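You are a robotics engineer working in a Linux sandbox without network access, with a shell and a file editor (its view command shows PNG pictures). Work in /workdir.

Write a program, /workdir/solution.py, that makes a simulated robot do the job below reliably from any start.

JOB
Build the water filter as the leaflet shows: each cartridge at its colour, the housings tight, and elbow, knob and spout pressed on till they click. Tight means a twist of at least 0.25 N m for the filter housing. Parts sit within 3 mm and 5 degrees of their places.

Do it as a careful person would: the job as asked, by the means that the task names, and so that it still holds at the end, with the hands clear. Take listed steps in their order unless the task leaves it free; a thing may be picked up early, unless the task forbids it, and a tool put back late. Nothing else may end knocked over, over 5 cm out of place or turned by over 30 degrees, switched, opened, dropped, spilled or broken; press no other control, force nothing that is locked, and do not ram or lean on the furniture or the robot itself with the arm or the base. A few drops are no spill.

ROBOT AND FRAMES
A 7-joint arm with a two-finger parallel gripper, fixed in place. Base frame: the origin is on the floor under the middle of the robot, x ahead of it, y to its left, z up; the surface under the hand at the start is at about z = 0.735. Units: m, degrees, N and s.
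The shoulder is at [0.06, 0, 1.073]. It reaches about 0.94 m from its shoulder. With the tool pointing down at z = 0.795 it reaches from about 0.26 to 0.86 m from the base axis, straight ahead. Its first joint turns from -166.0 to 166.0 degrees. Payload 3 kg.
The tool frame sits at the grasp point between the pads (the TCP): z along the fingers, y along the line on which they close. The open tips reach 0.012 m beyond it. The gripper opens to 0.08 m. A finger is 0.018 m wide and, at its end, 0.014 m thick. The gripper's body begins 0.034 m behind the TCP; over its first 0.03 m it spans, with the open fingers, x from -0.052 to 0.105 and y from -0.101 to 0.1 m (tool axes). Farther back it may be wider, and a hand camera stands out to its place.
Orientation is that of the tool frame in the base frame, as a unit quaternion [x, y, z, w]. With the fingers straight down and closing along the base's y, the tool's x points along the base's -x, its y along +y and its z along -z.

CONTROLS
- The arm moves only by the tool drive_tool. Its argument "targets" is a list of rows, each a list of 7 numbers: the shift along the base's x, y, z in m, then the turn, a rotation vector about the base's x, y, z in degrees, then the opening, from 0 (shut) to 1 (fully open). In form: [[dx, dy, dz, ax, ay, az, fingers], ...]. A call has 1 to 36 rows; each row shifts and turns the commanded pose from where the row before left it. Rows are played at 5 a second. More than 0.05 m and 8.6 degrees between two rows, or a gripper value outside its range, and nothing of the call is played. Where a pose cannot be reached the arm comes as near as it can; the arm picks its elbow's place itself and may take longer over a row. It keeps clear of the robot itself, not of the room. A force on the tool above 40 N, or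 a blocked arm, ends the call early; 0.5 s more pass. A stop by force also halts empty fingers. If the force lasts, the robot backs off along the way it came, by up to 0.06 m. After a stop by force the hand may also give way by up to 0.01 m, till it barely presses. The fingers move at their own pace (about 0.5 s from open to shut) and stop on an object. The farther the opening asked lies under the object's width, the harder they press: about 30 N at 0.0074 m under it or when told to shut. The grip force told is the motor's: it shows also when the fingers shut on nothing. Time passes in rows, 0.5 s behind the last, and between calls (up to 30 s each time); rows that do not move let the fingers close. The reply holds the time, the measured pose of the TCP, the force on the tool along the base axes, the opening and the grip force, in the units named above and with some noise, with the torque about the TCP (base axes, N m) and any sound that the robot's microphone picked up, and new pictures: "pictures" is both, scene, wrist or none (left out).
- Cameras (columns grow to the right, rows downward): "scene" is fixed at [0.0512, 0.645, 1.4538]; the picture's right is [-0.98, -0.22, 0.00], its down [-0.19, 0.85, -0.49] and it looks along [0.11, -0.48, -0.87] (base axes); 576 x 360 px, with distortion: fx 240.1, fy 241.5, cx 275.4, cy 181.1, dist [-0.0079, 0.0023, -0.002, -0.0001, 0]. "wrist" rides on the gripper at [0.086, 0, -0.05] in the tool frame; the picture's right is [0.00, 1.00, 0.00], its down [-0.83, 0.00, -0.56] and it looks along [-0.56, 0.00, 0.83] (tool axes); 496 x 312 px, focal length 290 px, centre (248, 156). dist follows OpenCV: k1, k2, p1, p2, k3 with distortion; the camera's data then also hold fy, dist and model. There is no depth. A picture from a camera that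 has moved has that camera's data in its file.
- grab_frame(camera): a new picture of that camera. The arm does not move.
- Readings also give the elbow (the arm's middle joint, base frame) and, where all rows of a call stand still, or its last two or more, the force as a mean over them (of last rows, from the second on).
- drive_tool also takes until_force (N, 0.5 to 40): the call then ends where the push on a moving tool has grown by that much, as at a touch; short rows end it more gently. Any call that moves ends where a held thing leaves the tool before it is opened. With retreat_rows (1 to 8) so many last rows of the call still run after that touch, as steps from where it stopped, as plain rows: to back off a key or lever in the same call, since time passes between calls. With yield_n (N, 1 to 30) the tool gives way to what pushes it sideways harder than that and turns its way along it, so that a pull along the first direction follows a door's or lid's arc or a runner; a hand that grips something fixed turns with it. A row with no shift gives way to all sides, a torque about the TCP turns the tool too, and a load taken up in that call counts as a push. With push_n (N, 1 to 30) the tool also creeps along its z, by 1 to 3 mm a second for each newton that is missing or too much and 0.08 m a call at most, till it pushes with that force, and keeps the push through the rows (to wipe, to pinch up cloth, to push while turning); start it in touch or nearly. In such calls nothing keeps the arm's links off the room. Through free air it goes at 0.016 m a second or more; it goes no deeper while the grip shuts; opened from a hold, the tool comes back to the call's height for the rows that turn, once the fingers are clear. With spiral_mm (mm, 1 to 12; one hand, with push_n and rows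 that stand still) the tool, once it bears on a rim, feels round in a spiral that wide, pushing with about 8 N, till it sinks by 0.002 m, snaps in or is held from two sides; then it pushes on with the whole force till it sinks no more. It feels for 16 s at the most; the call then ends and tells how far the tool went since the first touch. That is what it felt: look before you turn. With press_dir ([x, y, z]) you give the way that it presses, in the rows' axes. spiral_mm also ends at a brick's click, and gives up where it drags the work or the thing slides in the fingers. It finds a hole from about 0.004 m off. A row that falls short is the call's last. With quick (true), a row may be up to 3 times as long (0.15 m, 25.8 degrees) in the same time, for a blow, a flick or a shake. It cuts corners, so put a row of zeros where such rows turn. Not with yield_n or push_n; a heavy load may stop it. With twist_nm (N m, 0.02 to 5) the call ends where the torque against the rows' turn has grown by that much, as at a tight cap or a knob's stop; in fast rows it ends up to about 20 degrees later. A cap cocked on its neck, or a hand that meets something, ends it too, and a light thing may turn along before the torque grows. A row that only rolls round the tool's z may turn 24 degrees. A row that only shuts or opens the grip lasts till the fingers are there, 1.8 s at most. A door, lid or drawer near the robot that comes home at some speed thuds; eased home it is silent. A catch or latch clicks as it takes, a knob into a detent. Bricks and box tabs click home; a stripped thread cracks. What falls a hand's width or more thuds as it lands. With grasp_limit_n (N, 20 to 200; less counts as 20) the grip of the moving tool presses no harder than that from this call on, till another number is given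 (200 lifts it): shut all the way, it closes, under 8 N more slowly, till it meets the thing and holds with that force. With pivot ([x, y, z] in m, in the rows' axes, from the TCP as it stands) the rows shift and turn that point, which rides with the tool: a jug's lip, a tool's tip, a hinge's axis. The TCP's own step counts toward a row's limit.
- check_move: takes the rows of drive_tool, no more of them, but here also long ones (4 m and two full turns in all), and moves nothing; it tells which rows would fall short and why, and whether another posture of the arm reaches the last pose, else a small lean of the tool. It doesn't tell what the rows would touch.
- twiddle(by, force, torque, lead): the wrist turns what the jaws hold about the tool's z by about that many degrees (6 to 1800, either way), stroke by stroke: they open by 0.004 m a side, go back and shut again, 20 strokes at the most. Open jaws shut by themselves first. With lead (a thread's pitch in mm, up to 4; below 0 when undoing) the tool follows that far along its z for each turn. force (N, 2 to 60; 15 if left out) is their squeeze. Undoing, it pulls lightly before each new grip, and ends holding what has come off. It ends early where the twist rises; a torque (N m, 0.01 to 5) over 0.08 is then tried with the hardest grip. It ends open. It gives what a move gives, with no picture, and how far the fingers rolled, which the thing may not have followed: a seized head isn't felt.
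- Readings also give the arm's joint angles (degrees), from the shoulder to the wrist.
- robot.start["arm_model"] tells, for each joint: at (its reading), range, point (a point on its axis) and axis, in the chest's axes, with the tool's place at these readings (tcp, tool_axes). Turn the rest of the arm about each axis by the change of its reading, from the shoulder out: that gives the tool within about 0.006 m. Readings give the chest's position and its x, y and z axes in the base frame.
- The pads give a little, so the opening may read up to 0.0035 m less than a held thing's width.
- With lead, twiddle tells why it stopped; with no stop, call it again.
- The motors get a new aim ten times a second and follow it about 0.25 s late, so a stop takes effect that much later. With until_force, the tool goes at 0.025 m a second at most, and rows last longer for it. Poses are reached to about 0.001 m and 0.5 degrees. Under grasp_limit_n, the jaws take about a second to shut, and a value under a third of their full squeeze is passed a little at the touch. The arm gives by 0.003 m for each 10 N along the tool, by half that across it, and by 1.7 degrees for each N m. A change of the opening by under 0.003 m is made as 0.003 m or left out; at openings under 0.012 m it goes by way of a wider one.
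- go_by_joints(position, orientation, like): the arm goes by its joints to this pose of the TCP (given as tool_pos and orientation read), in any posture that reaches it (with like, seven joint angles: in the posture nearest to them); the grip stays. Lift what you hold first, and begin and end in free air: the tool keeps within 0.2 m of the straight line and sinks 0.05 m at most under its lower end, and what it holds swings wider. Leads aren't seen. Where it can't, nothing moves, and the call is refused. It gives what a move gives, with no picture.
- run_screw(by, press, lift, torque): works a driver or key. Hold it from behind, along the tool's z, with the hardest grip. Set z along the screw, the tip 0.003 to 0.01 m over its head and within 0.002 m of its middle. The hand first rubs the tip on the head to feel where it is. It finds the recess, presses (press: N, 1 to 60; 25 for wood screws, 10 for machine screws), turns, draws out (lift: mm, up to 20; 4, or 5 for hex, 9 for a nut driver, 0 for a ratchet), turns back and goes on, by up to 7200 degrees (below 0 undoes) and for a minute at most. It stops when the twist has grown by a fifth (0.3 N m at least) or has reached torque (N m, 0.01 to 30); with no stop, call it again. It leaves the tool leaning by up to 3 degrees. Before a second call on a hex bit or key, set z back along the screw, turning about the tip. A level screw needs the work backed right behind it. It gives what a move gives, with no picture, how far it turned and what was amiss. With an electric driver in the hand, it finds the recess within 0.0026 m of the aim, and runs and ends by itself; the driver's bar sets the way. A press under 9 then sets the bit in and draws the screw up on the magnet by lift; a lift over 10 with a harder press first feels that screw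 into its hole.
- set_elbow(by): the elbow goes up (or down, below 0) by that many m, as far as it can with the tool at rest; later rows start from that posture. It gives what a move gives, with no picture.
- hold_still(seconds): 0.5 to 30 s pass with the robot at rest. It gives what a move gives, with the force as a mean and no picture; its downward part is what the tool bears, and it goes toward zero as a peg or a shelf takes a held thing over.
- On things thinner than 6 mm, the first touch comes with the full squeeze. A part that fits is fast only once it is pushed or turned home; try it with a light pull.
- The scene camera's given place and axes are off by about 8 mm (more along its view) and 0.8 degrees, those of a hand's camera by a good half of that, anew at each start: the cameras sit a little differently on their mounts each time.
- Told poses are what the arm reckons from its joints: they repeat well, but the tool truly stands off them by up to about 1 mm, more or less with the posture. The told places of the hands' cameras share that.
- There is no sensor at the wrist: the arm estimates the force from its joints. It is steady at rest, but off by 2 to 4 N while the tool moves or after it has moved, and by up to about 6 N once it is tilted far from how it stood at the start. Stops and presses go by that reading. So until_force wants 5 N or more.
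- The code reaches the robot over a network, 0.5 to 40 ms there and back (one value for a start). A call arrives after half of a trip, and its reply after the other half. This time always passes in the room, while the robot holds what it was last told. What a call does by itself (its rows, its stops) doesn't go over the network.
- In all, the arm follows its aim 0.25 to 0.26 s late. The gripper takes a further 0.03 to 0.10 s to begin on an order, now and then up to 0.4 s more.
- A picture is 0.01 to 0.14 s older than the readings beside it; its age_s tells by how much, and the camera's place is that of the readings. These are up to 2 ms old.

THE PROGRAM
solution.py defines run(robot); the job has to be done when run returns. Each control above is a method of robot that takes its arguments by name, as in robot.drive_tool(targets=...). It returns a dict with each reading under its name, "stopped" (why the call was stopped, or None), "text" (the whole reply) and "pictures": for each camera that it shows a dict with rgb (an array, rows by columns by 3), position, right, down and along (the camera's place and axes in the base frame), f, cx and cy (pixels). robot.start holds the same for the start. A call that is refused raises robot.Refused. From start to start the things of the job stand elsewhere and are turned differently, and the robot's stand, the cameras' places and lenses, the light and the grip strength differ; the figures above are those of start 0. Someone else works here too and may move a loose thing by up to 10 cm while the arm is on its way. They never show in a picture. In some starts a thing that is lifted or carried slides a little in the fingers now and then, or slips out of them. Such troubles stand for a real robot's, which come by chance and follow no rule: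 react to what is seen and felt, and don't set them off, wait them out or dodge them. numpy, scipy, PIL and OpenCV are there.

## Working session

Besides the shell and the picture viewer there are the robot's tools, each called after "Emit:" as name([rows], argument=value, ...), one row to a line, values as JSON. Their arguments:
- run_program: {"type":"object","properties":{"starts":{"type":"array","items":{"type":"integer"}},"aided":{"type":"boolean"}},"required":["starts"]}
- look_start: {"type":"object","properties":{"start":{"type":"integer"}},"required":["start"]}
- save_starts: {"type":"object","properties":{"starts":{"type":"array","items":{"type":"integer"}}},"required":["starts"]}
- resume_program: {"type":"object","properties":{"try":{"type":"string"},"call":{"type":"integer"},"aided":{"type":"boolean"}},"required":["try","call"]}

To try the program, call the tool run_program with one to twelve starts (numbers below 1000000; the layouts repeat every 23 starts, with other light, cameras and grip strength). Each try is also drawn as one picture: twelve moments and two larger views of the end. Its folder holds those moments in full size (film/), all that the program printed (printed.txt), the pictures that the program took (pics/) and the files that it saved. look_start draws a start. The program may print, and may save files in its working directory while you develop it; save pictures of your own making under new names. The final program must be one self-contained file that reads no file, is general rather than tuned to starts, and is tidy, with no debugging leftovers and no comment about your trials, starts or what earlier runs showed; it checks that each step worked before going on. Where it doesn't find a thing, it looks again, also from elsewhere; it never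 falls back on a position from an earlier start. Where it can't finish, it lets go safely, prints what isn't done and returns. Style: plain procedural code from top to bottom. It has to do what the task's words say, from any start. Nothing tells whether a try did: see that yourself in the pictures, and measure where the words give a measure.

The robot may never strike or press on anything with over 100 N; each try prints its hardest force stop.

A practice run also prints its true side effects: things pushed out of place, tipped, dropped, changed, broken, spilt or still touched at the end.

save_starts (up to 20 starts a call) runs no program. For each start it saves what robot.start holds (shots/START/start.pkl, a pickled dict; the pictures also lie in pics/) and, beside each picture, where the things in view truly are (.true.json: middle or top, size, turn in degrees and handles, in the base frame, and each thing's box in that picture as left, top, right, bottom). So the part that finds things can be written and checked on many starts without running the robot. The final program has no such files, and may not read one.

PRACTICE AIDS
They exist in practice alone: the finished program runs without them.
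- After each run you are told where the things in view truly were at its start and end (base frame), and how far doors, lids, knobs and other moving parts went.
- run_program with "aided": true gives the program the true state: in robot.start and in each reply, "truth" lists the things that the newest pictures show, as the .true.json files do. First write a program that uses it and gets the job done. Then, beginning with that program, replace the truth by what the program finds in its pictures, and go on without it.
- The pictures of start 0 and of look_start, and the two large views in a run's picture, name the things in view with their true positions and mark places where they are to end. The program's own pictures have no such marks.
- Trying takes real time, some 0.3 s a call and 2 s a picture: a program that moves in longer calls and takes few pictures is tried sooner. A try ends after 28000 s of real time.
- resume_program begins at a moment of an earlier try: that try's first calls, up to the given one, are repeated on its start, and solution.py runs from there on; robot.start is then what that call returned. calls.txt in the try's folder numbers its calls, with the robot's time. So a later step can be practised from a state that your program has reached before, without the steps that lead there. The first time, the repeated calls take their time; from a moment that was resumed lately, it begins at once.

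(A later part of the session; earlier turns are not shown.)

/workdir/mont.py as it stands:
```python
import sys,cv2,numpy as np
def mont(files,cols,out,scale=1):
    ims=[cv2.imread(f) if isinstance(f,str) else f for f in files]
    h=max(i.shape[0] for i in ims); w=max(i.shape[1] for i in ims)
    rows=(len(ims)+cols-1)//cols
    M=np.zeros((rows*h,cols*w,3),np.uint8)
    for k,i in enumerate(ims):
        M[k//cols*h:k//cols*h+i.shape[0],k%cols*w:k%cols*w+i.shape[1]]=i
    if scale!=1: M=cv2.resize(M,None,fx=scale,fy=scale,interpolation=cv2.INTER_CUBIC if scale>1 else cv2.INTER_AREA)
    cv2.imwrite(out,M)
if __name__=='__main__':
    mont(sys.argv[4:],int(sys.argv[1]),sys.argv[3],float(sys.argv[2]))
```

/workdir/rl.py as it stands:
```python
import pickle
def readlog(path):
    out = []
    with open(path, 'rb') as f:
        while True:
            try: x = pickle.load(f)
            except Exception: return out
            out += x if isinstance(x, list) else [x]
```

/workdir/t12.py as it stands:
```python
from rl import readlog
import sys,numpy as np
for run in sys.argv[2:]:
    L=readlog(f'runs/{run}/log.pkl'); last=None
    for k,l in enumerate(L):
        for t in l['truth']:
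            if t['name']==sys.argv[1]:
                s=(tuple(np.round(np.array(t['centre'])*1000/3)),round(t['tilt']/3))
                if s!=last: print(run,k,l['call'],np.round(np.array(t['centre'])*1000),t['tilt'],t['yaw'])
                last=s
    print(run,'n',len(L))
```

```bash
cd /workdir && cat src/80_handling.py src/85_fitting.py
```

```text
# ---------------------------------------------------------------------------- handling parts

TOUCH = 7.0
PEEK = 10.0


def opening_for(job, part, tool, width):
    """The widest opening around a part that the things next to it leave room for."""
    solids, plays = in_the_way(job, part), (22, 16, 11, 7)
    rooms = [clearance(tool[None], solids, finger_points(width + play))[0] for play in plays]
    return width + next(play for play, room in zip(plays, rooms) if room >= min(rooms[-1] - 0.5, 7))


def standoff(job, part, tool):
    """How far the tool has to be raised for the fingers to pass well over a part."""
    return max(heights_of(part)[1] - carry(tool, finger_points(job['opening']))[:, 2].min(), 0) + 18


def still_there(job, part):
    """Checks in a new picture, if the part is in view, that it hasn't been moved since it was last found."""
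    view, others, seen = take_picture(job), dict(job, things=things_but(job, part)), dict(part)
    if len(visible_outline(part, obstacles(job, part), view, camera_of(job, view))[0]) < 20:
        print('   still_there: not in view')  # DEBUG
        return True
    edges = fit(others, [view], [seen], [0.7, 0.7, 0.01, 0.01, 0.01, 0.01], (7, 5, 3, 2))[0]
    print('   still_there', round(edges, 2), round(rate(others, [view], seen), 2), middle_of(seen) - middle_of(part))  # DEBUG
    plain = edges > (0.4 if part['kind'] == 'spout' else 0.55) and rate(others, [view], seen) > 0.08
    confirmed = any(np.linalg.norm(middle_of(part) - place) < 4 for place in part['doubts'])
    part['doubts'] = [middle_of(part)]
    return confirmed or plain and np.linalg.norm(middle_of(seen) - middle_of(part)) < 3.5


def let_go(job):
    """Opens the fingers and draws the hand up from the part; from under the spout's bend it first backs out."""
    part, dropped = job['held'], lost_hold(job)
    job['held'] = None
    if dropped:
        print('!! dropped', part['kind'], SPY.n)  # DEBUG
        place = middle_of(part)
        part['pose'] = shift(*place[:2], ground_height(job, place[None])[0])
    set_opening(job, opening_for(job, part, job['aim'], job['width']))
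    if not dropped and on_peg(part['kind'], part['pose']) and angle_between(job['aim'][:3, 2], -UP) > 42:
        move_straight(job, job['aim'] @ shift(z=-45), pace=8)
    move_straight(job, raised(job['aim'], standoff(job, part, job['aim'])), pace=12)


def threaded(job):
    """Whether the hand grips across a seal that has stayed round, as it does round a post."""
    return job['held']['kind'] == 'seal' and job['reply']['gripper_width'] > 0.045


def take_hold(job, plan):
    """Grips a part as planned; tells whether it is then between the fingers."""
    part, tool, width = plan['part'], plan['tool'], plan['width']
    set_opening(job, opening_for(job, part, tool, width))
    above = raised(tool, standoff(job, part, tool))
    if travel(job, above) and not still_there(job, part):
        return False
    part['misses'].append(tool)
    if separation(tool_pose(job), above) > 5:
        print('!! pick_up: not reached', part['kind'], SPY.n)  # DEBUG
        return False
    move_straight(job, tool, pace=4, until_force=TOUCH)
    short = carry(inverse(tool_pose(job)), tool[:3, 3])
    if np.linalg.norm(short) > 3.2:
        print('!! pick_up: touched early', part['kind'], SPY.n, short, job['reply']['contact_force'])  # DEBUG
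        move_straight(job, above, pace=12)
        return False
    set_opening(job, width + 1)
    reached = shut(job)
    print('   gripped', round(reached, 1), job['reply']['gripper_force'])  # DEBUG
    job.update(held=part, grip=shift(short[0], 0, short[2]) @ inverse(tool) @ plan['pose'],
               width=width, gripped=max(reached, WALL))
    yielding = plan['rough'] or part['kind'] == 'seal' and width > WALL and reached < 29
    if not (width / 5 if yielding else max(width - 5, width / 2)) < reached < width + 4:
        print('!! pick_up: bad grip', part['kind'], SPY.n, reached)  # DEBUG
        let_go(job)
    return bool(job['held'])


def pick_up(job, plan):
    """Grips a part as planned and lifts it; tells whether it is then held."""
    if not take_hold(job, plan):
        return False
    lift = (plan['pose'][:3, 2] if on_peg(plan['part']['kind'], plan['pose']) else UP) * (8 if threaded(job) else 32)
    if move_straight(job, shift(*lift) @ job['aim'], 8, until_force=9) or lost_hold(job):
        print('!! pick_up: not lifted', plan['part']['kind'], SPY.n, job['reply']['stopped'])  # DEBUG
        if not lost_hold(job):
            move_straight(job, plan['tool'], pace=4, until_force=TOUCH)
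        let_go(job)
        return False
    plan['part'].update(misses=[], fast=False)
    return True


def swivel_spout(job, seat):
    """Turns the spout on its stand, if its nozzle is where the hand has to go to reach a seat."""
    spout = first_of(job, 'spout')
    for _ in range(3):
        crowding = nozzle_room(spout['pose'], seat) < HAND_ROOM and locate(job, spout) and on_peg('spout', spout['pose'])
        plan = plan_swivel(job, spout, seat) if crowding else None
        if plan is None:
            break
        print('   swivel', SPY.n, nozzle_room(spout['pose'], seat).round(), _err(spout))  # DEBUG
        if take_hold(job, plan):
            drive(job, steps_along(plan['path'], 4), until_force=9)
            print('   swivelled', job['reply']['stopped'], job['reply']['contact_force'])  # DEBUG
            let_go(job)
            locate(job, spout)
            print('   swivel done', SPY.n, nozzle_room(spout['pose'], seat).round(), _err(spout))  # DEBUG
    spout['misses'] = []


def push_free(job, part):
    """Pushes a part that can't be gripped where it is to a place with more room; tells whether there is such a push."""
    push = plan_push(job, part)
    if push is None:
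        return False
    start, end = push
    print('!! push', part['kind'], SPY.n, start[:3, 3], end[:3, 3])  # DEBUG
    part['misses'].append(start)
    set_opening(job, 0)
    if travel(job, raised(start, standoff(job, part, start))):
        if not move_straight(job, start, pace=4, until_force=TOUCH):
            move_straight(job, end, pace=4, until_force=TOUCH)
            part['pose'] = shift(*(job['aim'] - start)[:3, 3]) @ part['pose']
        rise(job, 60)
    set_opening(job, 80)
    return True


def measure_grip(job, views):
    """Takes from pictures how the held part really sits between the fingers; it may have slid or swung."""
    part, tool = job['held'], views[-1]['tool']
    views, supple = [dict(view, tool=tool) for view in views], part['kind'] == 'seal'
    part['pose'] = before = tool @ job['grip']
    edges = edge_merit(job, views, part)

    def merit(poses):
        colours = likeness(job, views, [view['free'] for view in views], part, poses, 2)
        sunk = np.maximum(before[2, 3] - poses[:, 2, 3], 0)
        change = np.minimum((0.004 if supple else 0.012) * separation(shift(z=sunk) @ poses, before), 0.25)
        return edges(poses) + 0.5 * colours - 0.003 * sunk - change
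    sink, swing = grid(np.arange(0, 25, 1.5), np.arange(-60, 61, 3))
    poses = shift(z=-sink) @ tool @ turn(y=swing) @ job['grip']
    slid = dict(part, pose=poses[np.argmax(merit(poses))])
    polish(slid, merit, [2.5, 0.2, 2.5, 2 * supple, 5 if supple else 2, 0], tool, 300)
    gain = np.diff(merit(np.array([before, slid['pose']])))[0]
    leeway = [1.5, 0.3, 1.5, 2, 4, 0.1] if supple else [0.4, 0.15, 0.6, 0.2, 0.4, 0.2]
    found = [fit(job, views, [option], leeway, (2.5, 2, 1.5), [tool])[0] for option in (part, slid)]
    if gain > (0.3 if part['kind'] in ('knob', 'elbow') else 0.06) and found[1] > found[0]:
        part['pose'] = slid['pose']
    print('   measure_grip', np.round(found, 2), 'gain', round(gain, 2), *step_between(inverse(tool) @ before, inverse(tool) @ part['pose']), _held_err(job, views))  # DEBUG
    job['grip'] = inverse(tool) @ part['pose']


def tool_for(job, pose, height=0.0):
    """The tool pose that holds the part at a height over a pose."""
    return shift(z=height) @ pose @ inverse(job['grip'])


def lower(job, goal, height, force=TOUCH, pace=2.0):
    """Lowers the held part towards a height over a pose till it touches; tells the height that it got to."""
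    move_straight(job, tool_for(job, goal, height), pace=pace, until_force=force)
    print('   lower', round(job['held']['pose'][2, 3] - goal[2, 3], 1), job['held']['pose'][:2, 3] - goal[:2, 3], job['reply']['contact_force'], (job['reply']['stopped'] or '')[:150])  # DEBUG
    return job['held']['pose'][2, 3] - goal[2, 3]


def sink_and_look(job, goal, height):
    """Lowers the held part to a height over a pose; gives two pictures of it, before different backgrounds."""
    views, touched = [], False
    for level in (height + PEEK, height):
        if not touched and job['held']['pose'][2, 3] - goal[2, 3] > level + 2:
            touched = lower(job, goal, level, pace=5) > level + 3
        views.append(take_picture(job))
    return views


def reachable(job, tool):
    """Whether the hand, as it grips now, can take up a pose."""
    points = np.vstack([BODY_POINTS, finger_points(job['width'])])
    return strain(tool) < 1.1 and clearance(tool[None], obstacles(job), points)[0] > -1


# ---------------------------------------------------------------------------- fitting parts to the base

SEAT_HEIGHTS = {'seal': SLAB, 'housing': 40.0, 'elbow': SLAB, 'knob': SLAB, 'spout': SLAB, **dict.fromkeys(CARTRIDGES, BOSS_TOP)}
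# Heights of a part's foot over its seat: where it is checked on the way down, where it has entered, where it is let go.
WAYS_DOWN = {'seal': ((23,), 13.5, 12), 'housing': ((124, 22), 16, 7.5), 'elbow': ((23,), 9.5, 0),
             'knob': ((20,), 7, 0), 'spout': ((28,), 13, 0), **dict.fromkeys(CARTRIDGES, ((34,), 11, 0))}
SNAPPING = ('elbow', 'knob', 'spout')
FEELERS = [(0, 0), (1.4, 0), (-1.4, 0), (0, 1.4), (0, -1.4), (2.8, 0), (-2.8, 0), (1.5, 1.8), (-1.5, -1.8), (1.5, -1.8),
           (-1.5, 1.8), (4.2, 0), (-4.2, 0)]
THREAD_PITCH, THREAD_ANGLE, TIGHT = 3.0, 1080.0, 0.4


def base_seen(job, views):
    """The base's pose as pictures show it; None if they don't show it about where it was thought to be."""
    seen, others = dict(job['base']), dict(job, things=things_but(job, job['base']))
    edges = fit(others, views, [seen], [1, 1, 0.2, 0.01, 0.01, 0.3], (5, 3, 2, 1.5))[0]
    print('   base_seen', round(edges, 2), *step_between(job['base']['pose'], seen['pose']))  # DEBUG
    return seen['pose'] if edges > 0.35 and separation(seen['pose'], job['base']['pose']) < 4 else None


def base_in_place(job, views):
    """Checks, past the held part, that the base hasn't been moved; finds it again if it has."""
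    if base_seen(job, [past_held(job, view) for view in views]) is None:
        print('!! base not seen', job['held']['kind'], SPY.n)  # DEBUG
        locate(job, job['base'])
        return False
    return True


def centre_on_stub(job, view, goal):
    """A pose on the base, shifted to where a close picture shows the stub that it is meant for."""
    pieces = [dict(piece, edges='sides foot top') for piece in SHAPES['base'][1:]
              if np.linalg.norm((job['base']['pose'] @ piece['pose'] - goal)[:2, 3]) < 10]
    stub = dict(job['base'], shape=pieces[:1])
    edges = fit(dict(job, things=[]), [view], [stub], [1, 1, 0.01, 0.01, 0.01, 0.01], (5, 3, 2, 1.5))[0]
    print('   stub', round(edges, 2), step_between(job['base']['pose'], stub['pose'])[0])  # DEBUG
    return stub['pose'] @ inverse(job['base']['pose']) @ goal if edges > 0.45 else goal


def line_up(job, seat, wary):
    """Brings the held part to just over its seat, checking the grip and the base; gives the pose to aim at, or None."""
    part, kind = job['held'], job['held']['kind']
    heights, _, release = WAYS_DOWN[kind]
    goals = alike_poses(kind, job['base']['pose'] @ seat)[:len(SPINS)]
    costs = efforts(tool_for(job, goals, release), job['width'], obstacles(job), heights[0] - release)
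    goal = goals[np.argmin(costs + threaded(job) * separation(goals, part['pose']) / 60)]
    if threaded(job):
        move_straight(job, tool_for(job, goal, heights[0]), pace=3)
    elif not reachable(job, tool_for(job, goal, release)) or not travel(job, tool_for(job, goal, heights[0] + PEEK)):
        print('!! line_up: not got there', kind, SPY.n)  # DEBUG
        return None
    for height in heights:
        views = sink_and_look(job, goal, height)
        if lost_hold(job):
            return None
        measure_grip(job, views)
        if wary and height == heights[0] and not base_in_place(job, views):
            return None
        if kind in SNAPPING:
            goal = centre_on_stub(job, past_held(job, views[-1]), goal)
        if not reachable(job, tool_for(job, goal, release)):
            print('!! line_up: not reachable after measuring', kind, SPY.n)  # DEBUG
            return None
        if part['pose'][2, 3] - goal[2, 3] < height - 4:
            rise(job, height - (part['pose'] - goal)[2, 3])
        move_straight(job, tool_for(job, goal, height), pace=5)
    return goal


def over_rim(job, goal):
    """Lowers a seal a little way over its boss, and looks that it has stayed level, as it does if it clears the rim."""
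    stopped_at = lower(job, goal, 13.5)
    measure_grip(job, [take_picture(job)])
    return stopped_at < 15.5 and angle_between(job['held']['pose'][:3, 2], goal[:3, 2]) < 4


def feel_in(job, goal):
    """Lowers the held part onto its stub, feeling around if it lands on the rim; gives the pose that took it, or None."""
    part, kind = job['held'], job['held']['kind']
    heights, entered, release = WAYS_DOWN[kind]
    across, stubby = turn(z=heading(job['aim'][:3, 1]) - 90), kind in ('knob', 'elbow')
    for number, offset in enumerate(FEELERS[::5 if stubby else 1]):
        trial = shift(*carry(across, (*offset, 0))) @ goal
        if number:
            rise(job, max(heights[-1] - 2 - (part['pose'] - goal)[2, 3], 4))
            move_straight(job, tool_for(job, trial, heights[-1] - 2))
        if kind != 'seal' or over_rim(job, trial):
            if lower(job, trial, release - 25) >= entered and stubby and not lost_hold(job):
                pause(job, 3, push_n=9, spiral_mm=4, press_dir=[0, 0, -1])
                job['aim'], trial = tool_pose(job), shift(*(part['pose'] - trial)[:2, 3]) @ trial
                print('!! spiral', kind, SPY.n, (part['pose'] - goal)[:3, 3])  # DEBUG
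            if (part['pose'] - goal)[2, 3] < entered and not lost_hold(job):
                return trial
        if lost_hold(job):
            break
    return None


def put_down(job, goal):
    """Sets the held part down at a free place and lets go of it; tells whether that worked."""
    kind = job['held']['kind']
    height = {'seal': 20, 'spout': 30}.get(kind, 35)
    if not travel(job, tool_for(job, goal, height + PEEK)):
        return False
    views = sink_and_look(job, goal, height)
    if (kind != 'seal' or job['width'] == WALL) and not lost_hold(job):
        measure_grip(job, views)
    if lost_hold(job) or goal[2, 3] > BOARD + SLAB and not base_in_place(job, views):
        return False
    if not reachable(job, tool_for(job, goal)):
        return False
    touched = move_straight(job, tool_for(job, goal, height), pace=4, until_force=TOUCH)
    if on_peg(kind, goal):
        landed = not touched and feel_in(job, goal) is not None
    else:
        if not touched and lower(job, goal, 8, pace=5) < 10:
            lower(job, goal, -30)
        landed = bool(job['reply']['stopped']) and not lost_hold(job)
    if landed:
        let_go(job)
    return landed


def put_aside(job):
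    """Frees the hand: sets the held part down at a free place, or else right below where it is."""
    part = job['held']
    for stops in [] if threaded(job) else stops_for(job, part):
        goals = stops.reshape(-1, 4, 4)
        costs = efforts(goals @ inverse(job['grip']), job['width'], obstacles(job), 35)
        if lost_hold(job) or np.isfinite(costs.min()) and put_down(job, goals[np.argmin(costs)]):
            break
    if job['held'] and not lost_hold(job):
        move_straight(job, shift(z=TABLE - heights_of(part)[0] - 5) @ job['aim'], pace=3, until_force=TOUCH)
    if job['held']:
        let_go(job)


def press_home(job, goal):
    """Presses the held part down till it clicks."""
    for force in (22, 30, 36):
        if 'snap' not in job['sounds'] and not lost_hold(job):
            lower(job, goal, -16, force, pace=1.0)
    job['held']['fast'] = 'snap' in job['sounds']
    return job['held']['fast']


def insert(job, seat):
    """Puts the held part on its seat, and presses it on if it has to click; tells whether that worked."""
    for attempt in range(3):
        job['sounds'] = ''
        goal = line_up(job, seat, attempt == 0)
        goal = goal if goal is None else feel_in(job, goal)
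        if goal is not None and (job['held']['kind'] not in SNAPPING or press_home(job, goal)):
            return True
        print('!! insert failed', job['held']['kind'], SPY.n)  # DEBUG
        if lost_hold(job) or rise(job, 4 if threaded(job) else 25, until_force=15):
            break
    return False


def plan_stroke(job, housing, axis):
    """The grip and the angles, from first to last, of the longest stroke with which a housing can be turned."""
    angles, tilts = np.arange(0, -720, -5), np.arange(-24, 25, 4)
    grips = shift(z=103) @ turn(y=tilts) @ DOWN
    costs = efforts((axis @ turn(z=angles[:72]))[:, None] @ grips, 56, obstacles(job, housing), 10)
    strokes = []
    for grip, tilt, column in zip(grips, tilts, np.tile(costs, (2, 1)).T):
        for first in range(72):
            count = min(np.argmax(np.r_[column[first:], np.inf] > 2.6), 29)
            rolls = posture(axis @ turn(z=angles[first:first + max(count, 1)]) @ grip)['roll']
            if count > 4 and np.abs(np.diff(rolls)).max() < 30:
                strokes.append((5 * count - 2 * abs(tilt) - 20 * column[first:first + count].mean(), grip,
                                angles[first], angles[first + count - 1]))
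    return max(strokes, key=lambda stroke: stroke[0])[1:] if strokes else None


def screw(job, angle, pace):
    """Turns the hand clockwise down the thread till the twist rises; tells how far it turned."""
    before, count = job['aim'], int(np.ceil(angle / pace))
    drive(job, [(-UP * angle / count * THREAD_PITCH / 360, -UP * angle / count)] * count, twist_nm=TIGHT)
    return -step_between(before, job['aim'])[1][2]


def screw_tight(job, housing, seat):
    """Screws a housing down stroke by stroke, till two grips in a row meet the twist; tells whether it got tight."""
    axis = job['base']['pose'] @ seat
    stroke = plan_stroke(job, housing, axis)
    if stroke is None:
        return False
    grip, first, last = stroke
    print('   stroke', first, last, grip[:3, 2])  # DEBUG
    start, turned, stops = axis @ turn(z=first) @ grip, 0.0, 0
    set_opening(job, 64)
    if not travel(job, shift(z=55) @ start):
        return False
    blocked = move_straight(job, shift(z=THREAD_ANGLE * THREAD_PITCH / 360) @ start, pace=5, until_force=TOUCH)
    while not blocked and stops < 2 and turned < THREAD_ANGLE + 720 and abs(shut(job) - 52) < 4:
        quick = 0 if stops else np.clip(THREAD_ANGLE - 25 - turned, 0, first - last)
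        done = screw(job, quick, 7) if quick else 0
        if not (quick and job['reply']['stopped']) and quick < first - last:
            done += screw(job, first - last - quick, 1.5 if turned < THREAD_ANGLE + 60 else 2.5)
        turned += done
        met = 'torque' in (job['reply']['stopped'] or '')
        stops = met * (1 + stops * (done < 15))
        print('   turned', round(turned), job['reply']['torque'], job['reply']['contact_force'], (job['reply']['stopped'] or '')[:60])  # DEBUG
        set_opening(job, 64)
        trust_readings(job, 0.2)
        if stops < 2:
            blocked = move_straight(job, shift(z=max(THREAD_ANGLE - turned, 0) * THREAD_PITCH / 360) @ start)
    set_opening(job, 64)
    rise(job, 50)
    housing['fast'] = stops == 2
    return housing['fast']


def sits_on(part, place, highest=3.0):
    """Whether a part stands at a place, square and turned the right way, and no higher over it than highest."""
    pose = min(alike_poses(part['kind'], part['pose']), key=lambda pose: np.abs(pose - place).sum())
    x, y, z = carry(inverse(place), pose[:3, 3])
    askew = [angle_between(pose[:3, axis], place[:3, axis]) for axis in ((0, 2) if part['kind'] in KEYED else (2,))]
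    return np.hypot(x, y) < 2.8 and -6 < z < highest and max(askew) < 4.5


def inspect(job, part, seat):
    """Looks whether a part sits well on its seat, and leaves it with the pose in which it is seen."""
    kind, base = part['kind'], job['base']
    part['pose'] = base['pose'] @ seat
    views = observe(job, part, 300 if LENGTHS[kind] > 50 else 220, 2, carry(part['pose'], UP * min(LENGTHS[kind] / 2, 60)))
    seen = base_seen(job, views)
    seen = base['pose'] if seen is None else seen
    base['pose'] = shift(*0.4 * (seen - base['pose'])[:2, 3]) @ base['pose']
    place, starts = seen @ seat, list(shift(z=[0, 6, 12]))
    if kind == 'seal':
        starts += list(shift(z=11) @ SPINS[::6] @ turn(y=20))
    options, others = [dict(part, pose=place @ start) for start in starts], dict(job, things=things_but(job, part))
    scores = np.array([fit(others, views, [option], [0.7, 0.7, 3, 1.5, 1.5, 4], (6, 4, 3, 2, 1.5), [place])[0] for option in options])
    best = np.argmax(scores - 0.04 * (np.arange(len(scores)) > 0))
    part['pose'] = options[best]['pose']
    print('   inspect', scores, round(rate(job, views, part), 2), *step_between(place, part['pose']))  # DEBUG
    return scores[best] > 0.5 and rate(job, views, part) > (0.25 if kind == 'seal' else 0.03) and sits_on(part, place)


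def join_base(job, part, seat):
    """From now on a fitted part counts as a piece of the base."""
    firm = part['kind'] in ('housing', 'knob', 'elbow')
    pieces = [dict(piece, pose=seat @ piece['pose'], edges=piece['edges'] * firm) for piece in part['shape']]
    job['base']['shape'] = job['base']['shape'] + pieces
    job['things'] = things_but(job, part)
```

```bash
cd /workdir && cat src/90_run.py src/dev.py; cat t16.py t19.py t14.py mkset.py; ls runs | tail -30
```

```text
# ---------------------------------------------------------------------------- the job

STEPS = ([('seal', x, 0) for x in BOSSES], [(kind, x, 0) for kind, x in zip(CARTRIDGES, BOSSES)],
         [('housing', x, 0) for x in BOSSES], [('elbow', -157, 0)], [('knob', 157, -27)], [('spout', 157, 24)])


def seat_of(task):
    kind, x, y = task
    return shift(x, y, SEAT_HEIGHTS[kind])


def plan_task(job, task, part):
    heights, _, release = WAYS_DOWN[task[0]]
    return plan_move(job, part, job['base']['pose'] @ seat_of(task) @ shift(z=release), heights[0] - release)


def task_for(job, tasks, part):
    """The first of the tasks for a part's kind, unless the part already stands over the seat of another."""
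    place = carry(inverse(job['base']['pose']), middle_of(part))[:2]
    return min((task for task in tasks if task[0] == part['kind']), key=lambda task: np.hypot(*(place - task[1:])) > 19)


def easiest(job, tasks):
    """Of the loose parts for some tasks, the one that is easiest to fit now."""
    def trouble(part):
        task = task_for(job, tasks, part)
        plan, way = plan_task(job, task, part), carry(job['base']['pose'], (*task[1:], 0)) - middle_of(part)
        return (plan['cost'] if plan else 100) + np.linalg.norm(way) / 100 + 50 * part['failures']
    return min((thing for thing in job['things'] if any(thing['kind'] == task[0] for task in tasks)), key=trouble)


def bring(job, plan, seat):
    """Carries out a plan, which leaves the hand empty; tells whether it went as planned."""
    done = pick_up(job, plan) and (insert(job, seat) if plan['direct'] else put_down(job, plan['goal']))
    if job['held']:
        (let_go if done else put_aside)(job)
    return done


def install(job, tasks, part):
    """Finds a part, takes it to a seat by way of any stops that it needs, and checks it there; gives the task done."""
    kind, smooth = part['kind'], True
    if kind != 'spout':
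        swivel_spout(job, job['base']['pose'] @ seat_of(task_for(job, tasks, part)))
    for _ in range(8):
        if not smooth:
            locate(job, job['base'])
        if not locate(job, part):
            break
        task = task_for(job, tasks, part)
        seat = seat_of(task)
        if sits_on(part, job['base']['pose'] @ seat) and (part['fast'] or kind not in (*SNAPPING, 'housing')):
            return task
        if kind != 'housing' or not sits_on(part, job['base']['pose'] @ seat, 12):
            plan = plan_task(job, task, part)
            if plan is None or len(part['misses']) % 3 == 2:
                plan = plan_fetch(job, part) or plan
            show_plan(job, task, part, plan)  # DEBUG
            if plan is None and not push_free(job, part):
                break
            smooth = plan is not None and bring(job, plan, seat)
            if not smooth or not plan['direct']:
                continue
        firm = kind != 'housing' or screw_tight(job, part, seat)
        smooth = inspect(job, part, seat) and firm
        if smooth:
            return task
        print('!! not well', kind, SPY.n, firm)  # DEBUG
    return None


def build(job):
    """Does the steps in their order, and strikes each task off when it is done."""
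    if not survey(job):
        return
    for tasks in job['steps']:
        failures = 0
        while tasks and failures < 4:
            part = easiest(job, tasks)
            task = install(job, tasks, part)
            if task:
                join_base(job, part, seat_of(task))
                tasks.remove(task)
            else:
                part['failures'] += 1
                failures += 1
        if tasks:
            return


def run(robot):
    job = {'robot': robot, 'reply': robot.start, 'opening': 80.0, 'held': None, 'sounds': '', 'mount': CAMERA_MOUNT,
           'things': [], 'steps': [list(step) for step in STEPS]}
    job['aim'] = home = tool_pose(job)
    try:
        build(job)
    except robot.Refused as refusal:
        print('The robot refused a move:', refusal)
        if job['held']:
            put_aside(job)
    set_opening(job, 80)
    if not travel(job, home):
        rise(job, 120, until_force=15)
    left = [task[0] for tasks in job['steps'] for task in tasks]
    print('Not done: ' + ', '.join(left) if left else 'The water filter is built.')
# ---- development hook
import pickle as _pickle, traceback as _tb, time as _time
_run = run
np.set_printoptions(precision=2, suppress=True, linewidth=200)
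class _Spy:
    def __init__(s, robot):
        s._r = robot; s.start = robot.start; s.Refused = robot.Refused; s.log = []; s.n = 0; s.sabotage = False; s.stream = open('log.pkl', 'wb'); s.truth = {}; s.last = robot.start; s.trace = open('trace.txt', 'w', buffering=1)
    def __getattr__(s, name):
        def call(**kw):
            if s.sabotage and name == 'drive_tool' and len(kw['targets']) > 3:
                s.sabotage = False; rows = [list(r) for r in kw['targets']]; k = int(_RNG.integers(2, len(rows)))
                rows = rows[:k + 1]; rows[-1][6] = min(s.last['gripper_width'] / 0.08 + 0.15, 1)
                r = s._r.drive_tool(targets=rows); heard = r.get('heard')
                r = dict(s._r.drive_tool(targets=[[0] * 7])); s.n += 1
                r['stopped'] = f'FORCED in row {k}: the held thing left the tool; the commanded pose is now the measured one'; r['heard'] = heard
            else:
                r = getattr(s._r, name)(**kw)
            s.n += 1
            if 'tool_pos' in r: s.last = r
            if 'tool_pos' in r:
                rows = np.array(kw.get('targets', np.zeros((0, 7)))); tot = rows.sum(0)
                s.trace.write(f"{s.n} {len(rows)}r d{np.round(tot[:3]*1000,1)} a{np.round(tot[3:6],1)} o{rows[-1,6]*80 if len(rows) else 0:.0f} { {k:v for k,v in kw.items() if k!='targets'} or ''} -> p{np.round(np.array(r['tool_pos'])*1000,1)} q{np.round(r['joint angles']).astype(int)} f{r['contact_force']} w{r['gripper_width']*1000:.1f} g{r['gripper_force']} {(r['stopped'] or '')[:70]} {r.get('heard') or ''}\n")
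            if r.get('stopped') and 'until_force' not in kw and 'twist_nm' not in kw: print(f'   [call {s.n} {name} stopped: {r["stopped"][:200]}]', s.last['tool_pos'], s.last['joint angles'])
            if r.get('heard'): print(f'   [call {s.n} heard {r["heard"]}]')
            if r.get('pictures'):
                s.log.append(dict(call=s.n, t=s.last['t'], tool_pos=s.last['tool_pos'], orientation=s.last['orientation'], joints=s.last['joint angles'], width=s.last['gripper_width'], pictures=r['pictures'], truth=r.get('truth', [])))
                _pickle.dump(s.log[-1], s.stream); s.stream.flush(); s.log[-1]['pictures'] = None
            return r
        return call
def run(robot):
    global SPY
    SPY = _Spy(robot); t0 = _time.process_time()
    import contextlib
    with open('out.txt', 'w', buffering=1) as f, contextlib.redirect_stdout(f):
        try: _run(SPY) if not globals().get('RESUME') else _resume(SPY)
        except Exception: print('CRASH', _tb.format_exc())
    text = open('out.txt').read(); marks = [' '.join(l[3:].split())[:48] for l in text.splitlines() if l.startswith('!!')]
    print(len(marks), '' if DROPS else '; '.join(marks[:12]), text[text.index('CRASH'):][-700:] if 'CRASH' in text else text.splitlines()[-1])
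    print('cpu', round(_time.process_time() - t0), 'calls', SPY.n, 'pictures', len(SPY.log), 't', SPY.last['t'], 'MB', __import__('resource').getrusage(0).ru_maxrss // 1000, 'forced', _FORCED)
_KIND={'filter base':'base','housing seal':'seal','sediment cartridge':'sediment','carbon cartridge':'carbon','mineral cartridge':'mineral','filter housing':'housing','spout':'spout','tap knob':'knob','inlet elbow':'elbow','seal rest':'rest','walnut pastry board':'board','spout stand':'stand'}
_MID={'base':(0,0,36),'seal':(0,0,3),'sediment':(0,0,49),'carbon':(0,0,49),'mineral':(0,0,49),'housing':(0,0,61),'spout':(0,-31,85.5),'knob':(0,0,9.5),'elbow':(-5.5,0,16)}
def _err(th):
    T=[t for l in SPY.log[-3:] for t in l['truth'] if _KIND.get(t['name'])==th['kind']]
    if not T: return ''
    c=carry(th['pose'],_MID[th['kind']]); t=min(T[::-1],key=lambda t:np.linalg.norm(np.array(t['centre'])*1000-c))
    return f"err {c-np.array(t['centre'])*1000} yaw {wrap(heading(th['pose'][:3,0])-t['yaw']):.1f} tilt {angle_between(th['pose'][:3,2],UP):.0f}/{t['tilt']}"
def show_plan(job, task, part, plan):
    s=f"[{SPY.n} p{len(SPY.log)}] {task} at {middle_of(part).round()} up{part['pose'][2,2]:.2f} {_err(part)} "
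    if plan:
        g=inverse(plan['pose'])@plan['tool']
        s+='ROUGH '*plan['rough']+f"w{plan['width']:.0f} cost {plan['cost']:.1f} tilt {np.degrees(np.arctan2(g[2,0],-g[2,2])):.0f} h {g[2,3]:.0f} yaw {heading(g[:3,1])-90:.0f} "+('direct' if plan['direct'] else f"stop {plan['goal'][:3,3].round()} up {plan['goal'][2,2]:.2f}")
    print(s if plan else s+'NO PLAN')
    _pickle.dump({k:v for k,v in job.items() if k not in ('robot','reply','survey')},open(f'job{SPY.n}.pkl','wb'))
_HELD = []
def _held_err(job, views):
    part, tool = job['held'], views[-1]['tool']
    T = [t for t in SPY.log[-1]['truth'] if _KIND.get(t['name']) == part['kind'] and np.linalg.norm(np.array(t['centre']) * 1000 - tool[:3, 3]) < 110]
    _HELD.append(dict(kind=part['kind'], grip=job['grip'], n=len(views), pic=len(SPY.log) - 1, call=SPY.n)); _pickle.dump(_HELD, open('held.pkl', 'wb'))
    if not T: return ''
    c = carry(part['pose'], _MID[part['kind']]); t = min(T, key=lambda t: np.linalg.norm(np.array(t['centre']) * 1000 - c))
    return f"ERR {(c - np.array(t['centre']) * 1000).round(1)} tilt {angle_between(part['pose'][:3, 2], UP):.0f}/{t['tilt']}"
def _resume(robot):
    global survey
    folder, call = RESUME; SPY.n = call
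    state = _pickle.load(open(f'{folder}/job{call}.pkl', 'rb'))
    views = [read_picture(dict(l, gripper_width=l['width'])) for l in _readlog(state.get('source', folder) + '/log.pkl')[:12]]
    def survey(job):
        job.update(state, survey=views, source=state.get('source', folder)); return True
    _run(robot)

def _readlog(path):
    out = []
    with open(path, 'rb') as f:
        while True:
            try: x = _pickle.load(f)
            except Exception: return out
            out += x if isinstance(x, list) else [x]
DROPS, _FORCED, _RNG, _travel, _build = {}, {}, np.random.default_rng(), travel, build
def travel(job, goal):
    if job['held']:
        kind = job['held']['kind']; kind = 'cartridge' if kind in CARTRIDGES else kind
        chance, most = DROPS.get(kind, (0, 0))
        if _FORCED.get(kind, 0) < most and _RNG.random() < chance and separation(job['aim'], goal) > 70:
            SPY.sabotage = True; _FORCED[kind] = _FORCED.get(kind, 0) + 1
    done = _travel(job, goal); SPY.sabotage = False
    return done
def build(job):
    _build(job)
    while DROPS and 'base' in job and any(job['steps']):
        k = next(k for k, t in enumerate(job['steps']) if t); print('!! GIVEN UP', job['steps'][k], SPY.n); job.setdefault('given_up', []).extend(job['steps'][k]); job['steps'][k] = []
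        global survey
        survey = lambda job: True
        _build(job)
    job['steps'].append(job.get('given_up', []))
from t14 import *
C=pickle.load(open(os.environ.get('SET','v/fallen.pkl'),'rb')); ims=[]
def prep(c):
    job=pickle.loads(pickle.dumps(c['job'])); job['held']=None
    for t in job['things']:
        old=t['shape']; t['shape']=S.SHAPES[t['kind']]+old[len(S.SHAPES[t['kind']]):]
    V=[S.read_picture(dict(l,gripper_width=l['width'])) for l in c['logs']]
    th=S.first_of(job,c['kind']); tc=np.array(c['truth']['centre'])*1000
    return job,V,th,tc
if __name__=='__main__':
  for i,c in enumerate(C):
    if c['kind'] not in sys.argv[1]: continue
    job,V,th,tc=prep(c); t0=time.process_time()
    f=S.search(dict(job,things=S.things_but(job,th)),V,th,tc+[20,-15,0],90 if c['kind']=='spout' else 60)
    if c['kind']=='knob': f['pose']=S.right_way_round(job,V,f)
    print(i,c['run'],c['k'],c['kind'],'d',round(c['d']),'score',round(float(f['score']),2),'err',(centre(f)-tc).round(1),'tilt',round(S.angle_between(f['pose'][:3,2],S.UP)),c['truth']['tilt'],f'{time.process_time()-t0:.1f}s')
from t16 import *
from rj import draw
ims=[]
for i in map(int,sys.argv[1:]):
    c=C[i]; job,V,th,tc=prep(c); f=S.search(dict(job,things=S.things_but(job,th)),V,th,tc+[20,-15,0],90)
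    for v in V:
        im=draw(job,v,[f],2); q=S.project(v,S.camera_of(job,v),tc)*2; ims.append(cv2.getRectSubPix(im,(400,300),tuple(map(float,q))))
mont(ims,3,'v/a.png')
from off import *
import sys
def jobat(run,call):
    run='/workdir/runs/'+run
    job=pickle.load(open(f'{run}/job{call}.pkl','rb'))
    for t in job['things']:
        old=t['shape']; t.setdefault('doubts',[]); t['shape']=S.SHAPES[t['kind']]+[dict({'rounding':0},**p) for p in old[len(S.SHAPES[t['kind']]):]]
    L=[]
    with open(job.get('source',run)+'/log.pkl','rb') as f:
        for _ in range(12): L.append(pickle.load(f))
    job['survey']=[S.read_picture(dict(l,gripper_width=l['width'])) for l in L]
    return job
def tell(plan):
    if not plan: return 'NONE'
    g=S.inverse(plan['pose'])@plan['tool']
    return 'ROUGH '*plan['rough']+f"w{plan['width']:.0f} cost {plan['cost']:.1f} rel {S.angle_between(g[:3,2],-S.UP):.0f} at {g[:3,3].round()} pick tilt {S.angle_between(plan['tool'][:3,2],-S.UP):.0f} "+('direct' if plan['direct'] else f"stop {plan['goal'][:3,3].round()} lean {S.angle_between(plan['goal'][:3,2],S.UP):.0f}")
TASK={k:(k,x,y) for st in S.STEPS for k,x,y in st}
if __name__=='__main__':
    job=jobat('034_start20',1050); part=S.first_of(job,'knob')
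    for t in job['things']: print(t['kind'],S.middle_of(t).round(),t['pose'][2,2].round(2))
    print(S.heading(job['base']['pose'][:3,0]))
    solids=S.in_the_way(job,part); g=S.grips_for('knob'); seat=job['base']['pose']@S.seat_of(TASK['knob'])
    pick=S.efforts(S.alike_poses('knob',part['pose'])[:,None]@g['pose'],g['width'],solids,40)
    place=S.efforts(S.alike_poses('knob',seat)[:,None]@g['pose'][g['final']],g['width'][g['final']],solids,20)
    print(pick.min(0)[g['final']]); print(place.min(0))
    tools=(S.alike_poses('knob',seat)[:,None]@g['pose'][g['final']]).reshape(-1,4,4)
    print('strain ok',(S.strain(tools)<.95).sum(),len(tools))
    for th in job['things']:
        if th is not part:
            c=np.min([S.clearance(S.raised(tools,d),S.obstacles(dict(job,things=[th])),S.BODY_POINTS) for d in (0,35,75)],0)
            print(th['kind'],((c>3.5)&(S.strain(tools)<.95)).sum())
# collects (job, views, truth) cases for find_again of fallen parts
from t14 import *
import re
NAME={'spout':'spout','knob':'tap knob','elbow':'inlet elbow'}
cases=[]
for run in sys.argv[2:]:
    run=run.split('/')[-1]; L=readlog(f'runs/{run}/log.pkl'); calls=sorted(int(f.split('job')[-1][:-4]) for f in glob.glob(f'runs/{run}/job*.pkl'))
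    txt=open(f'runs/{run}/out.txt').read()
    for kind,name in NAME.items():
        drops=[int(m) for m in re.findall(rf'!! dropped {kind} (\d+)',txt)]
        seen=set(); n=0
        for k in range(len(L)-2):
            if not drops or L[k]['call']<drops[0] or n>=(3 if kind=='spout' else 4): continue
            T=[[t for t in l['truth'] if t['name']==name] for l in L[k:k+3]]
            if not all(T) or L[k+2]['call']-L[k]['call']>6 or min(l['width'] for l in L[k:k+3])<.012: continue
            c=np.array(T[0][0]['centre'])*1000
            if np.linalg.norm(np.array(T[2][0]['centre'])*1000-c)>1 or c[2]>800 or (kind!='spout' and T[0][0]['tilt']<3): continue
            job=pickle.load(open(f"runs/{run}/job{max(x for x in calls if x<=L[k]['call'])}.pkl",'rb'))
            V=[S.read_picture(dict(l,gripper_width=l['width'])) for l in L[k:k+3]]
            d=[np.linalg.norm(S.camera_of(job,v)[:3,3]-c) for v in V]; off=[np.linalg.norm(S.project(v,S.camera_of(job,v),c)-v['centre']) for v in V]
            key=(tuple(np.round(c/8)),max(d)>400)
            if max(d)>560 or max(off)>130 or key in seen: continue
            seen.add(key); n+=1
            cases.append(dict(run=run,k=k,kind=kind,job=job,logs=L[k:k+3],truth=T[0][0],d=max(d)))
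            print(run,k,kind,c.round(),T[0][0]['tilt'],round(max(d)))
pickle.dump(cases,open(sys.argv[1],'wb'))
033_start3
033_start4
033_start5
033_start9
034_start0
034_start10
034_start12
034_start14
034_start18
034_start19
034_start20
034_start22
034_start3
034_start5
034_start6
034_start7
035_start23
035_start24
035_start25
035_start26
035_start27
035_start28
035_start31
035_start34
035_start37
035_start41
035_start43
035_start44
036_start31
037_start16
```

```bash
cd /workdir && cp -r src src_bak9 && cat see.py off.py rj.py | head -80; grep -n "knob" runs/035_start41/out.txt | head -40
```

```text
# see.py RUN cols scale idx...  (pictures by log index, rotated so fingers are on top)
import sys,pickle,cv2,numpy as np
from mont import mont
from rl import readlog
L=readlog('runs/'+sys.argv[1]+'/log.pkl'); ims=[]
for k in map(int,sys.argv[4:]):
    im=np.ascontiguousarray(np.asarray(L[k]['pictures']['wrist']['rgb'])[:,:,::-1]); cv2.putText(im,f"{k} c{L[k]['call']}",(5,15),0,.5,(0,0,255),1); ims.append(im)
mont(ims,int(sys.argv[2]),'v/a.png',float(sys.argv[3]))
from rl import readlog
import glob,pickle,os,types,numpy as np,cv2,time
np.set_printoptions(precision=2,suppress=True,linewidth=200)
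S=types.ModuleType('S'); src=''.join(open(f).read() for f in sorted(glob.glob('/workdir/src/[0-9]*.py')))
open('/workdir/v/cat.py','w').write(src); exec(compile(src,'/workdir/v/cat.py','exec'),S.__dict__)
SURV=sorted(glob.glob('/workdir/runs/01[56]_*'),key=lambda r:int(r.split('start')[1]))
def load(run):
    L=readlog(run+'/log.pkl')
    V=[]
    for l in L:
        v=S.read_picture(dict(l,gripper_width=l['width'])); v['log']=l; V.append(v)
    return V
def truths(V):
    T={}
    for v in V:
        for t in v['log']['truth']: T[(t['name'],tuple(t['centre']) if 'housing' in t['name'] else 0)]=t
    return list(T.values())
def job_of(run,V):
    f=run+'/mount.npy'; job={}
    if os.path.exists(f): job['mount']=np.load(f)
    else: S.calibrate(job,V[:12])
    return job

KIND={'filter base':'base','housing seal':'seal','sediment cartridge':'sediment','carbon cartridge':'carbon','mineral cartridge':'mineral','filter housing':'housing','spout':'spout','tap knob':'knob','inlet elbow':'elbow','seal rest':'rest','walnut pastry board':'board','spout stand':'stand'}
MID={'base':(0,0,36),'seal':(0,0,3),'sediment':(0,0,49),'carbon':(0,0,49),'mineral':(0,0,49),'housing':(0,0,61),'spout':(0,-31,85.5),'knob':(0,0,9.5),'elbow':(-5.5,0,16),'rest':(0,0,6),'board':(0,0,-6),'stand':(0,0,15)}
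def true_thing(t):
    k=KIND[t['name']]; R=S.turn(z=t['yaw'])@(S.turn(y=t['tilt']) if k!='spout' else S.turn(x=t['tilt']))
    return S.new_thing(k,S.shift(*np.array(t['centre'])*1000)@R@S.shift(*-np.array(MID[k])))
def true_things(V): return [true_thing(t) for t in truths(V) if t['name'] in KIND]
def centre(th): return S.carry(th['pose'],MID[th['kind']])
def overlay(job,v,things,zoom=2,crop=None):
    im=cv2.resize((v['rgb'][:,:,::-1]*255).astype(np.uint8),None,fx=zoom,fy=zoom,interpolation=cv2.INTER_CUBIC); cam=S.camera_of(job,v)
    for th in things:
        P,_=S.visible_outline(th,S.solids_of([o for o in job['things'] if o is not th and o['kind']!='board']),v,cam)
        for q in (S.project(v,cam,P)+.5)*zoom-.5: cv2.circle(im,tuple(np.round(q*8).astype(int)),7,(0,255,0),-1,cv2.LINE_AA,3)
    if crop:
        c=S.project(v,cam,centre(things[0]))*zoom; im=cv2.getRectSubPix(im,(crop,crop),tuple(c))
    return cv2.rotate(im,cv2.ROTATE_180)
from mont import mont
from off import *
def runjob(run,call=None):
    run='/workdir/runs/'+run; V=load(run)
    fs=sorted(glob.glob(run+'/job*.pkl'),key=lambda f:int(f.split('job')[-1][:-4]))
    def at(c):
        f=[f for f in fs if int(f.split('job')[-1][:-4])<=c][-1]; job=pickle.load(open(f,'rb'))
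        for t in job['things']:
            old=t['shape']; t.setdefault('doubts',[]); t['shape']=S.SHAPES[t['kind']]+[dict({'rounding':0},**p) for p in old[len(S.SHAPES[t['kind']]):]]
        job['survey']=V[:12]; return job
    return V,at
def crop(im,c,w,h): return cv2.getRectSubPix(im,(w,h),tuple(map(float,c)))
def draw(job,v,things,zoom=3):
    im=cv2.resize((v['rgb'][:,:,::-1]*255).astype(np.uint8),None,fx=zoom,fy=zoom,interpolation=cv2.INTER_CUBIC); cam=S.camera_of(job,v)
    for th,col in zip(things,[(0,255,0),(0,0,255),(255,0,255)]*3):
        P,_=S.visible_outline(th,S.solids_of([o for o in things if o is not th]),v,cam)
        for q in (S.project(v,cam,P)+.5)*zoom-.5: cv2.circle(im,tuple(np.round(q*8).astype(int)),10,col,-1,cv2.LINE_AA,3)
    return im
219:   find_again knob 60 [0.47, 0.61] moved [0.17 0.36 0.13]
221:[626 p160] ('knob', 157, -27) at [630. 248. 757.] up1.00 err [-0.3  -0.29  0.77] yaw 46.6 tilt 0/0 w26 cost 3.4 tilt 30 h 17 yaw 0 direct
226:!! line_up: not got there knob 636
227:!! insert failed knob 636
228:!! dropped knob 636
230:   find_again knob 60 [0.04, 0.0] moved [-1.72 14.24  0.  ]
231:   find_again knob 220 [0.06, 0.0] moved [ 64.02  39.62 -30.59]
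232:   find_again knob 60 [0.07, 0.0] moved [-50.42 -28.09 -30.49]
233:   find_again knob 700 [0.12, 0.0] moved [ 62.5   40.86 -30.62]
234:   find_again knob 60 [0.07, 0.0] moved [-52.56 -30.33 -28.44]
235:   find_again knob 900 [0.19, 0.0] moved [-805.42  280.56  -43.92]
236:   find_again knob 60 [0.01, 0.0] moved [  4.28 -24.07   0.01]
237:   find_again knob 60 [0.03, 0.0] moved [-2.24 14.76  0.01]
238:   find_again knob 220 [0.08, 0.0] moved [ 66.25  43.24 -30.66]
239:   find_again knob 60 [0.01, 0.0] moved [ -0.85 -23.95   0.01]
240:   find_again knob 700 [0.09, 0.0] moved [ 61.94  40.25 -30.66]
241:   find_again knob 60 [0.05, 0.0] moved [  3.23  44.17 -34.06]
242:   find_again knob 900 [0.19, 0.0] moved [-807.31  261.95  -38.31]
243:   find_again knob 60 [0.0, 0.0] moved [  3.85 -23.5    0.01]
244:   find_again knob 60 [0.07, 0.0] moved [ 10.72  36.15 -27.25]
245:   find_again knob 220 [0.06, 0.0] moved [ 62.75  35.   -30.67]
246:   find_again knob 60 [0.04, 0.0] moved [-52.86 -28.09 -20.03]
247:   find_again knob 700 [0.11, 0.0] moved [ 64.86  42.17 -30.63]
248:   find_again knob 60 [0.01, 0.0] moved [  4.24 -20.91   0.01]
249:   find_again knob 900 [0.18, 0.0] moved [-816.45  266.7   -46.67]
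250:   find_again knob 60 [0.0, 0.0] moved [  4.5  -22.48  -0.01]
251:   find_again knob 60 [0.01, 0.0] moved [-13.25  37.31  -0.  ]
252:   find_again knob 220 [0.03, 0.0] moved [-54.23 -10.88  -0.01]
253:   find_again knob 60 [0.01, 0.0] moved [  6.85 -22.71   0.02]
254:   find_again knob 700 [0.11, 0.0] moved [ 62.12  40.9  -30.64]
255:   find_again knob 60 [0.01, 0.0] moved [  8.05 -22.02  -0.02]
256:   find_again knob 900 [0.25, 0.0] moved [-815.21  266.37  -43.43]
257:   find_again knob 60 [0.01, 0.0] moved [ 12.33 -14.34   0.01]
258:!! GIVEN UP [('knob', 157, -27)] 912
299:Not done: knob, spout
```

View /workdir/start0/pics/000_wrist.png

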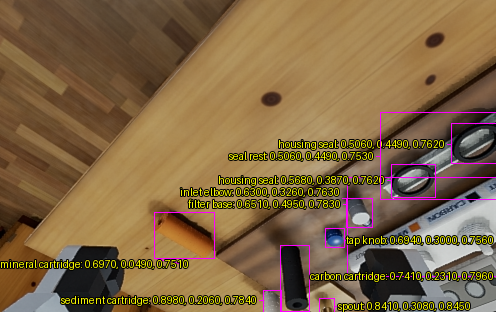

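```bash
cd /workdir && python3 t12.py 'tap knob' 035_start41 | tail -5; python3 see.py 035_start41 3 1 161 162 163 164 165 166 167 168 169
```

```text
035_start41 0 2 [629. 247. 756.] 0 -45.0
035_start41 48 145 [629. 248. 756.] 0 -45.0
035_start41 161 640 [675. 586. 757.] 121 162.0
035_start41 n 345
```

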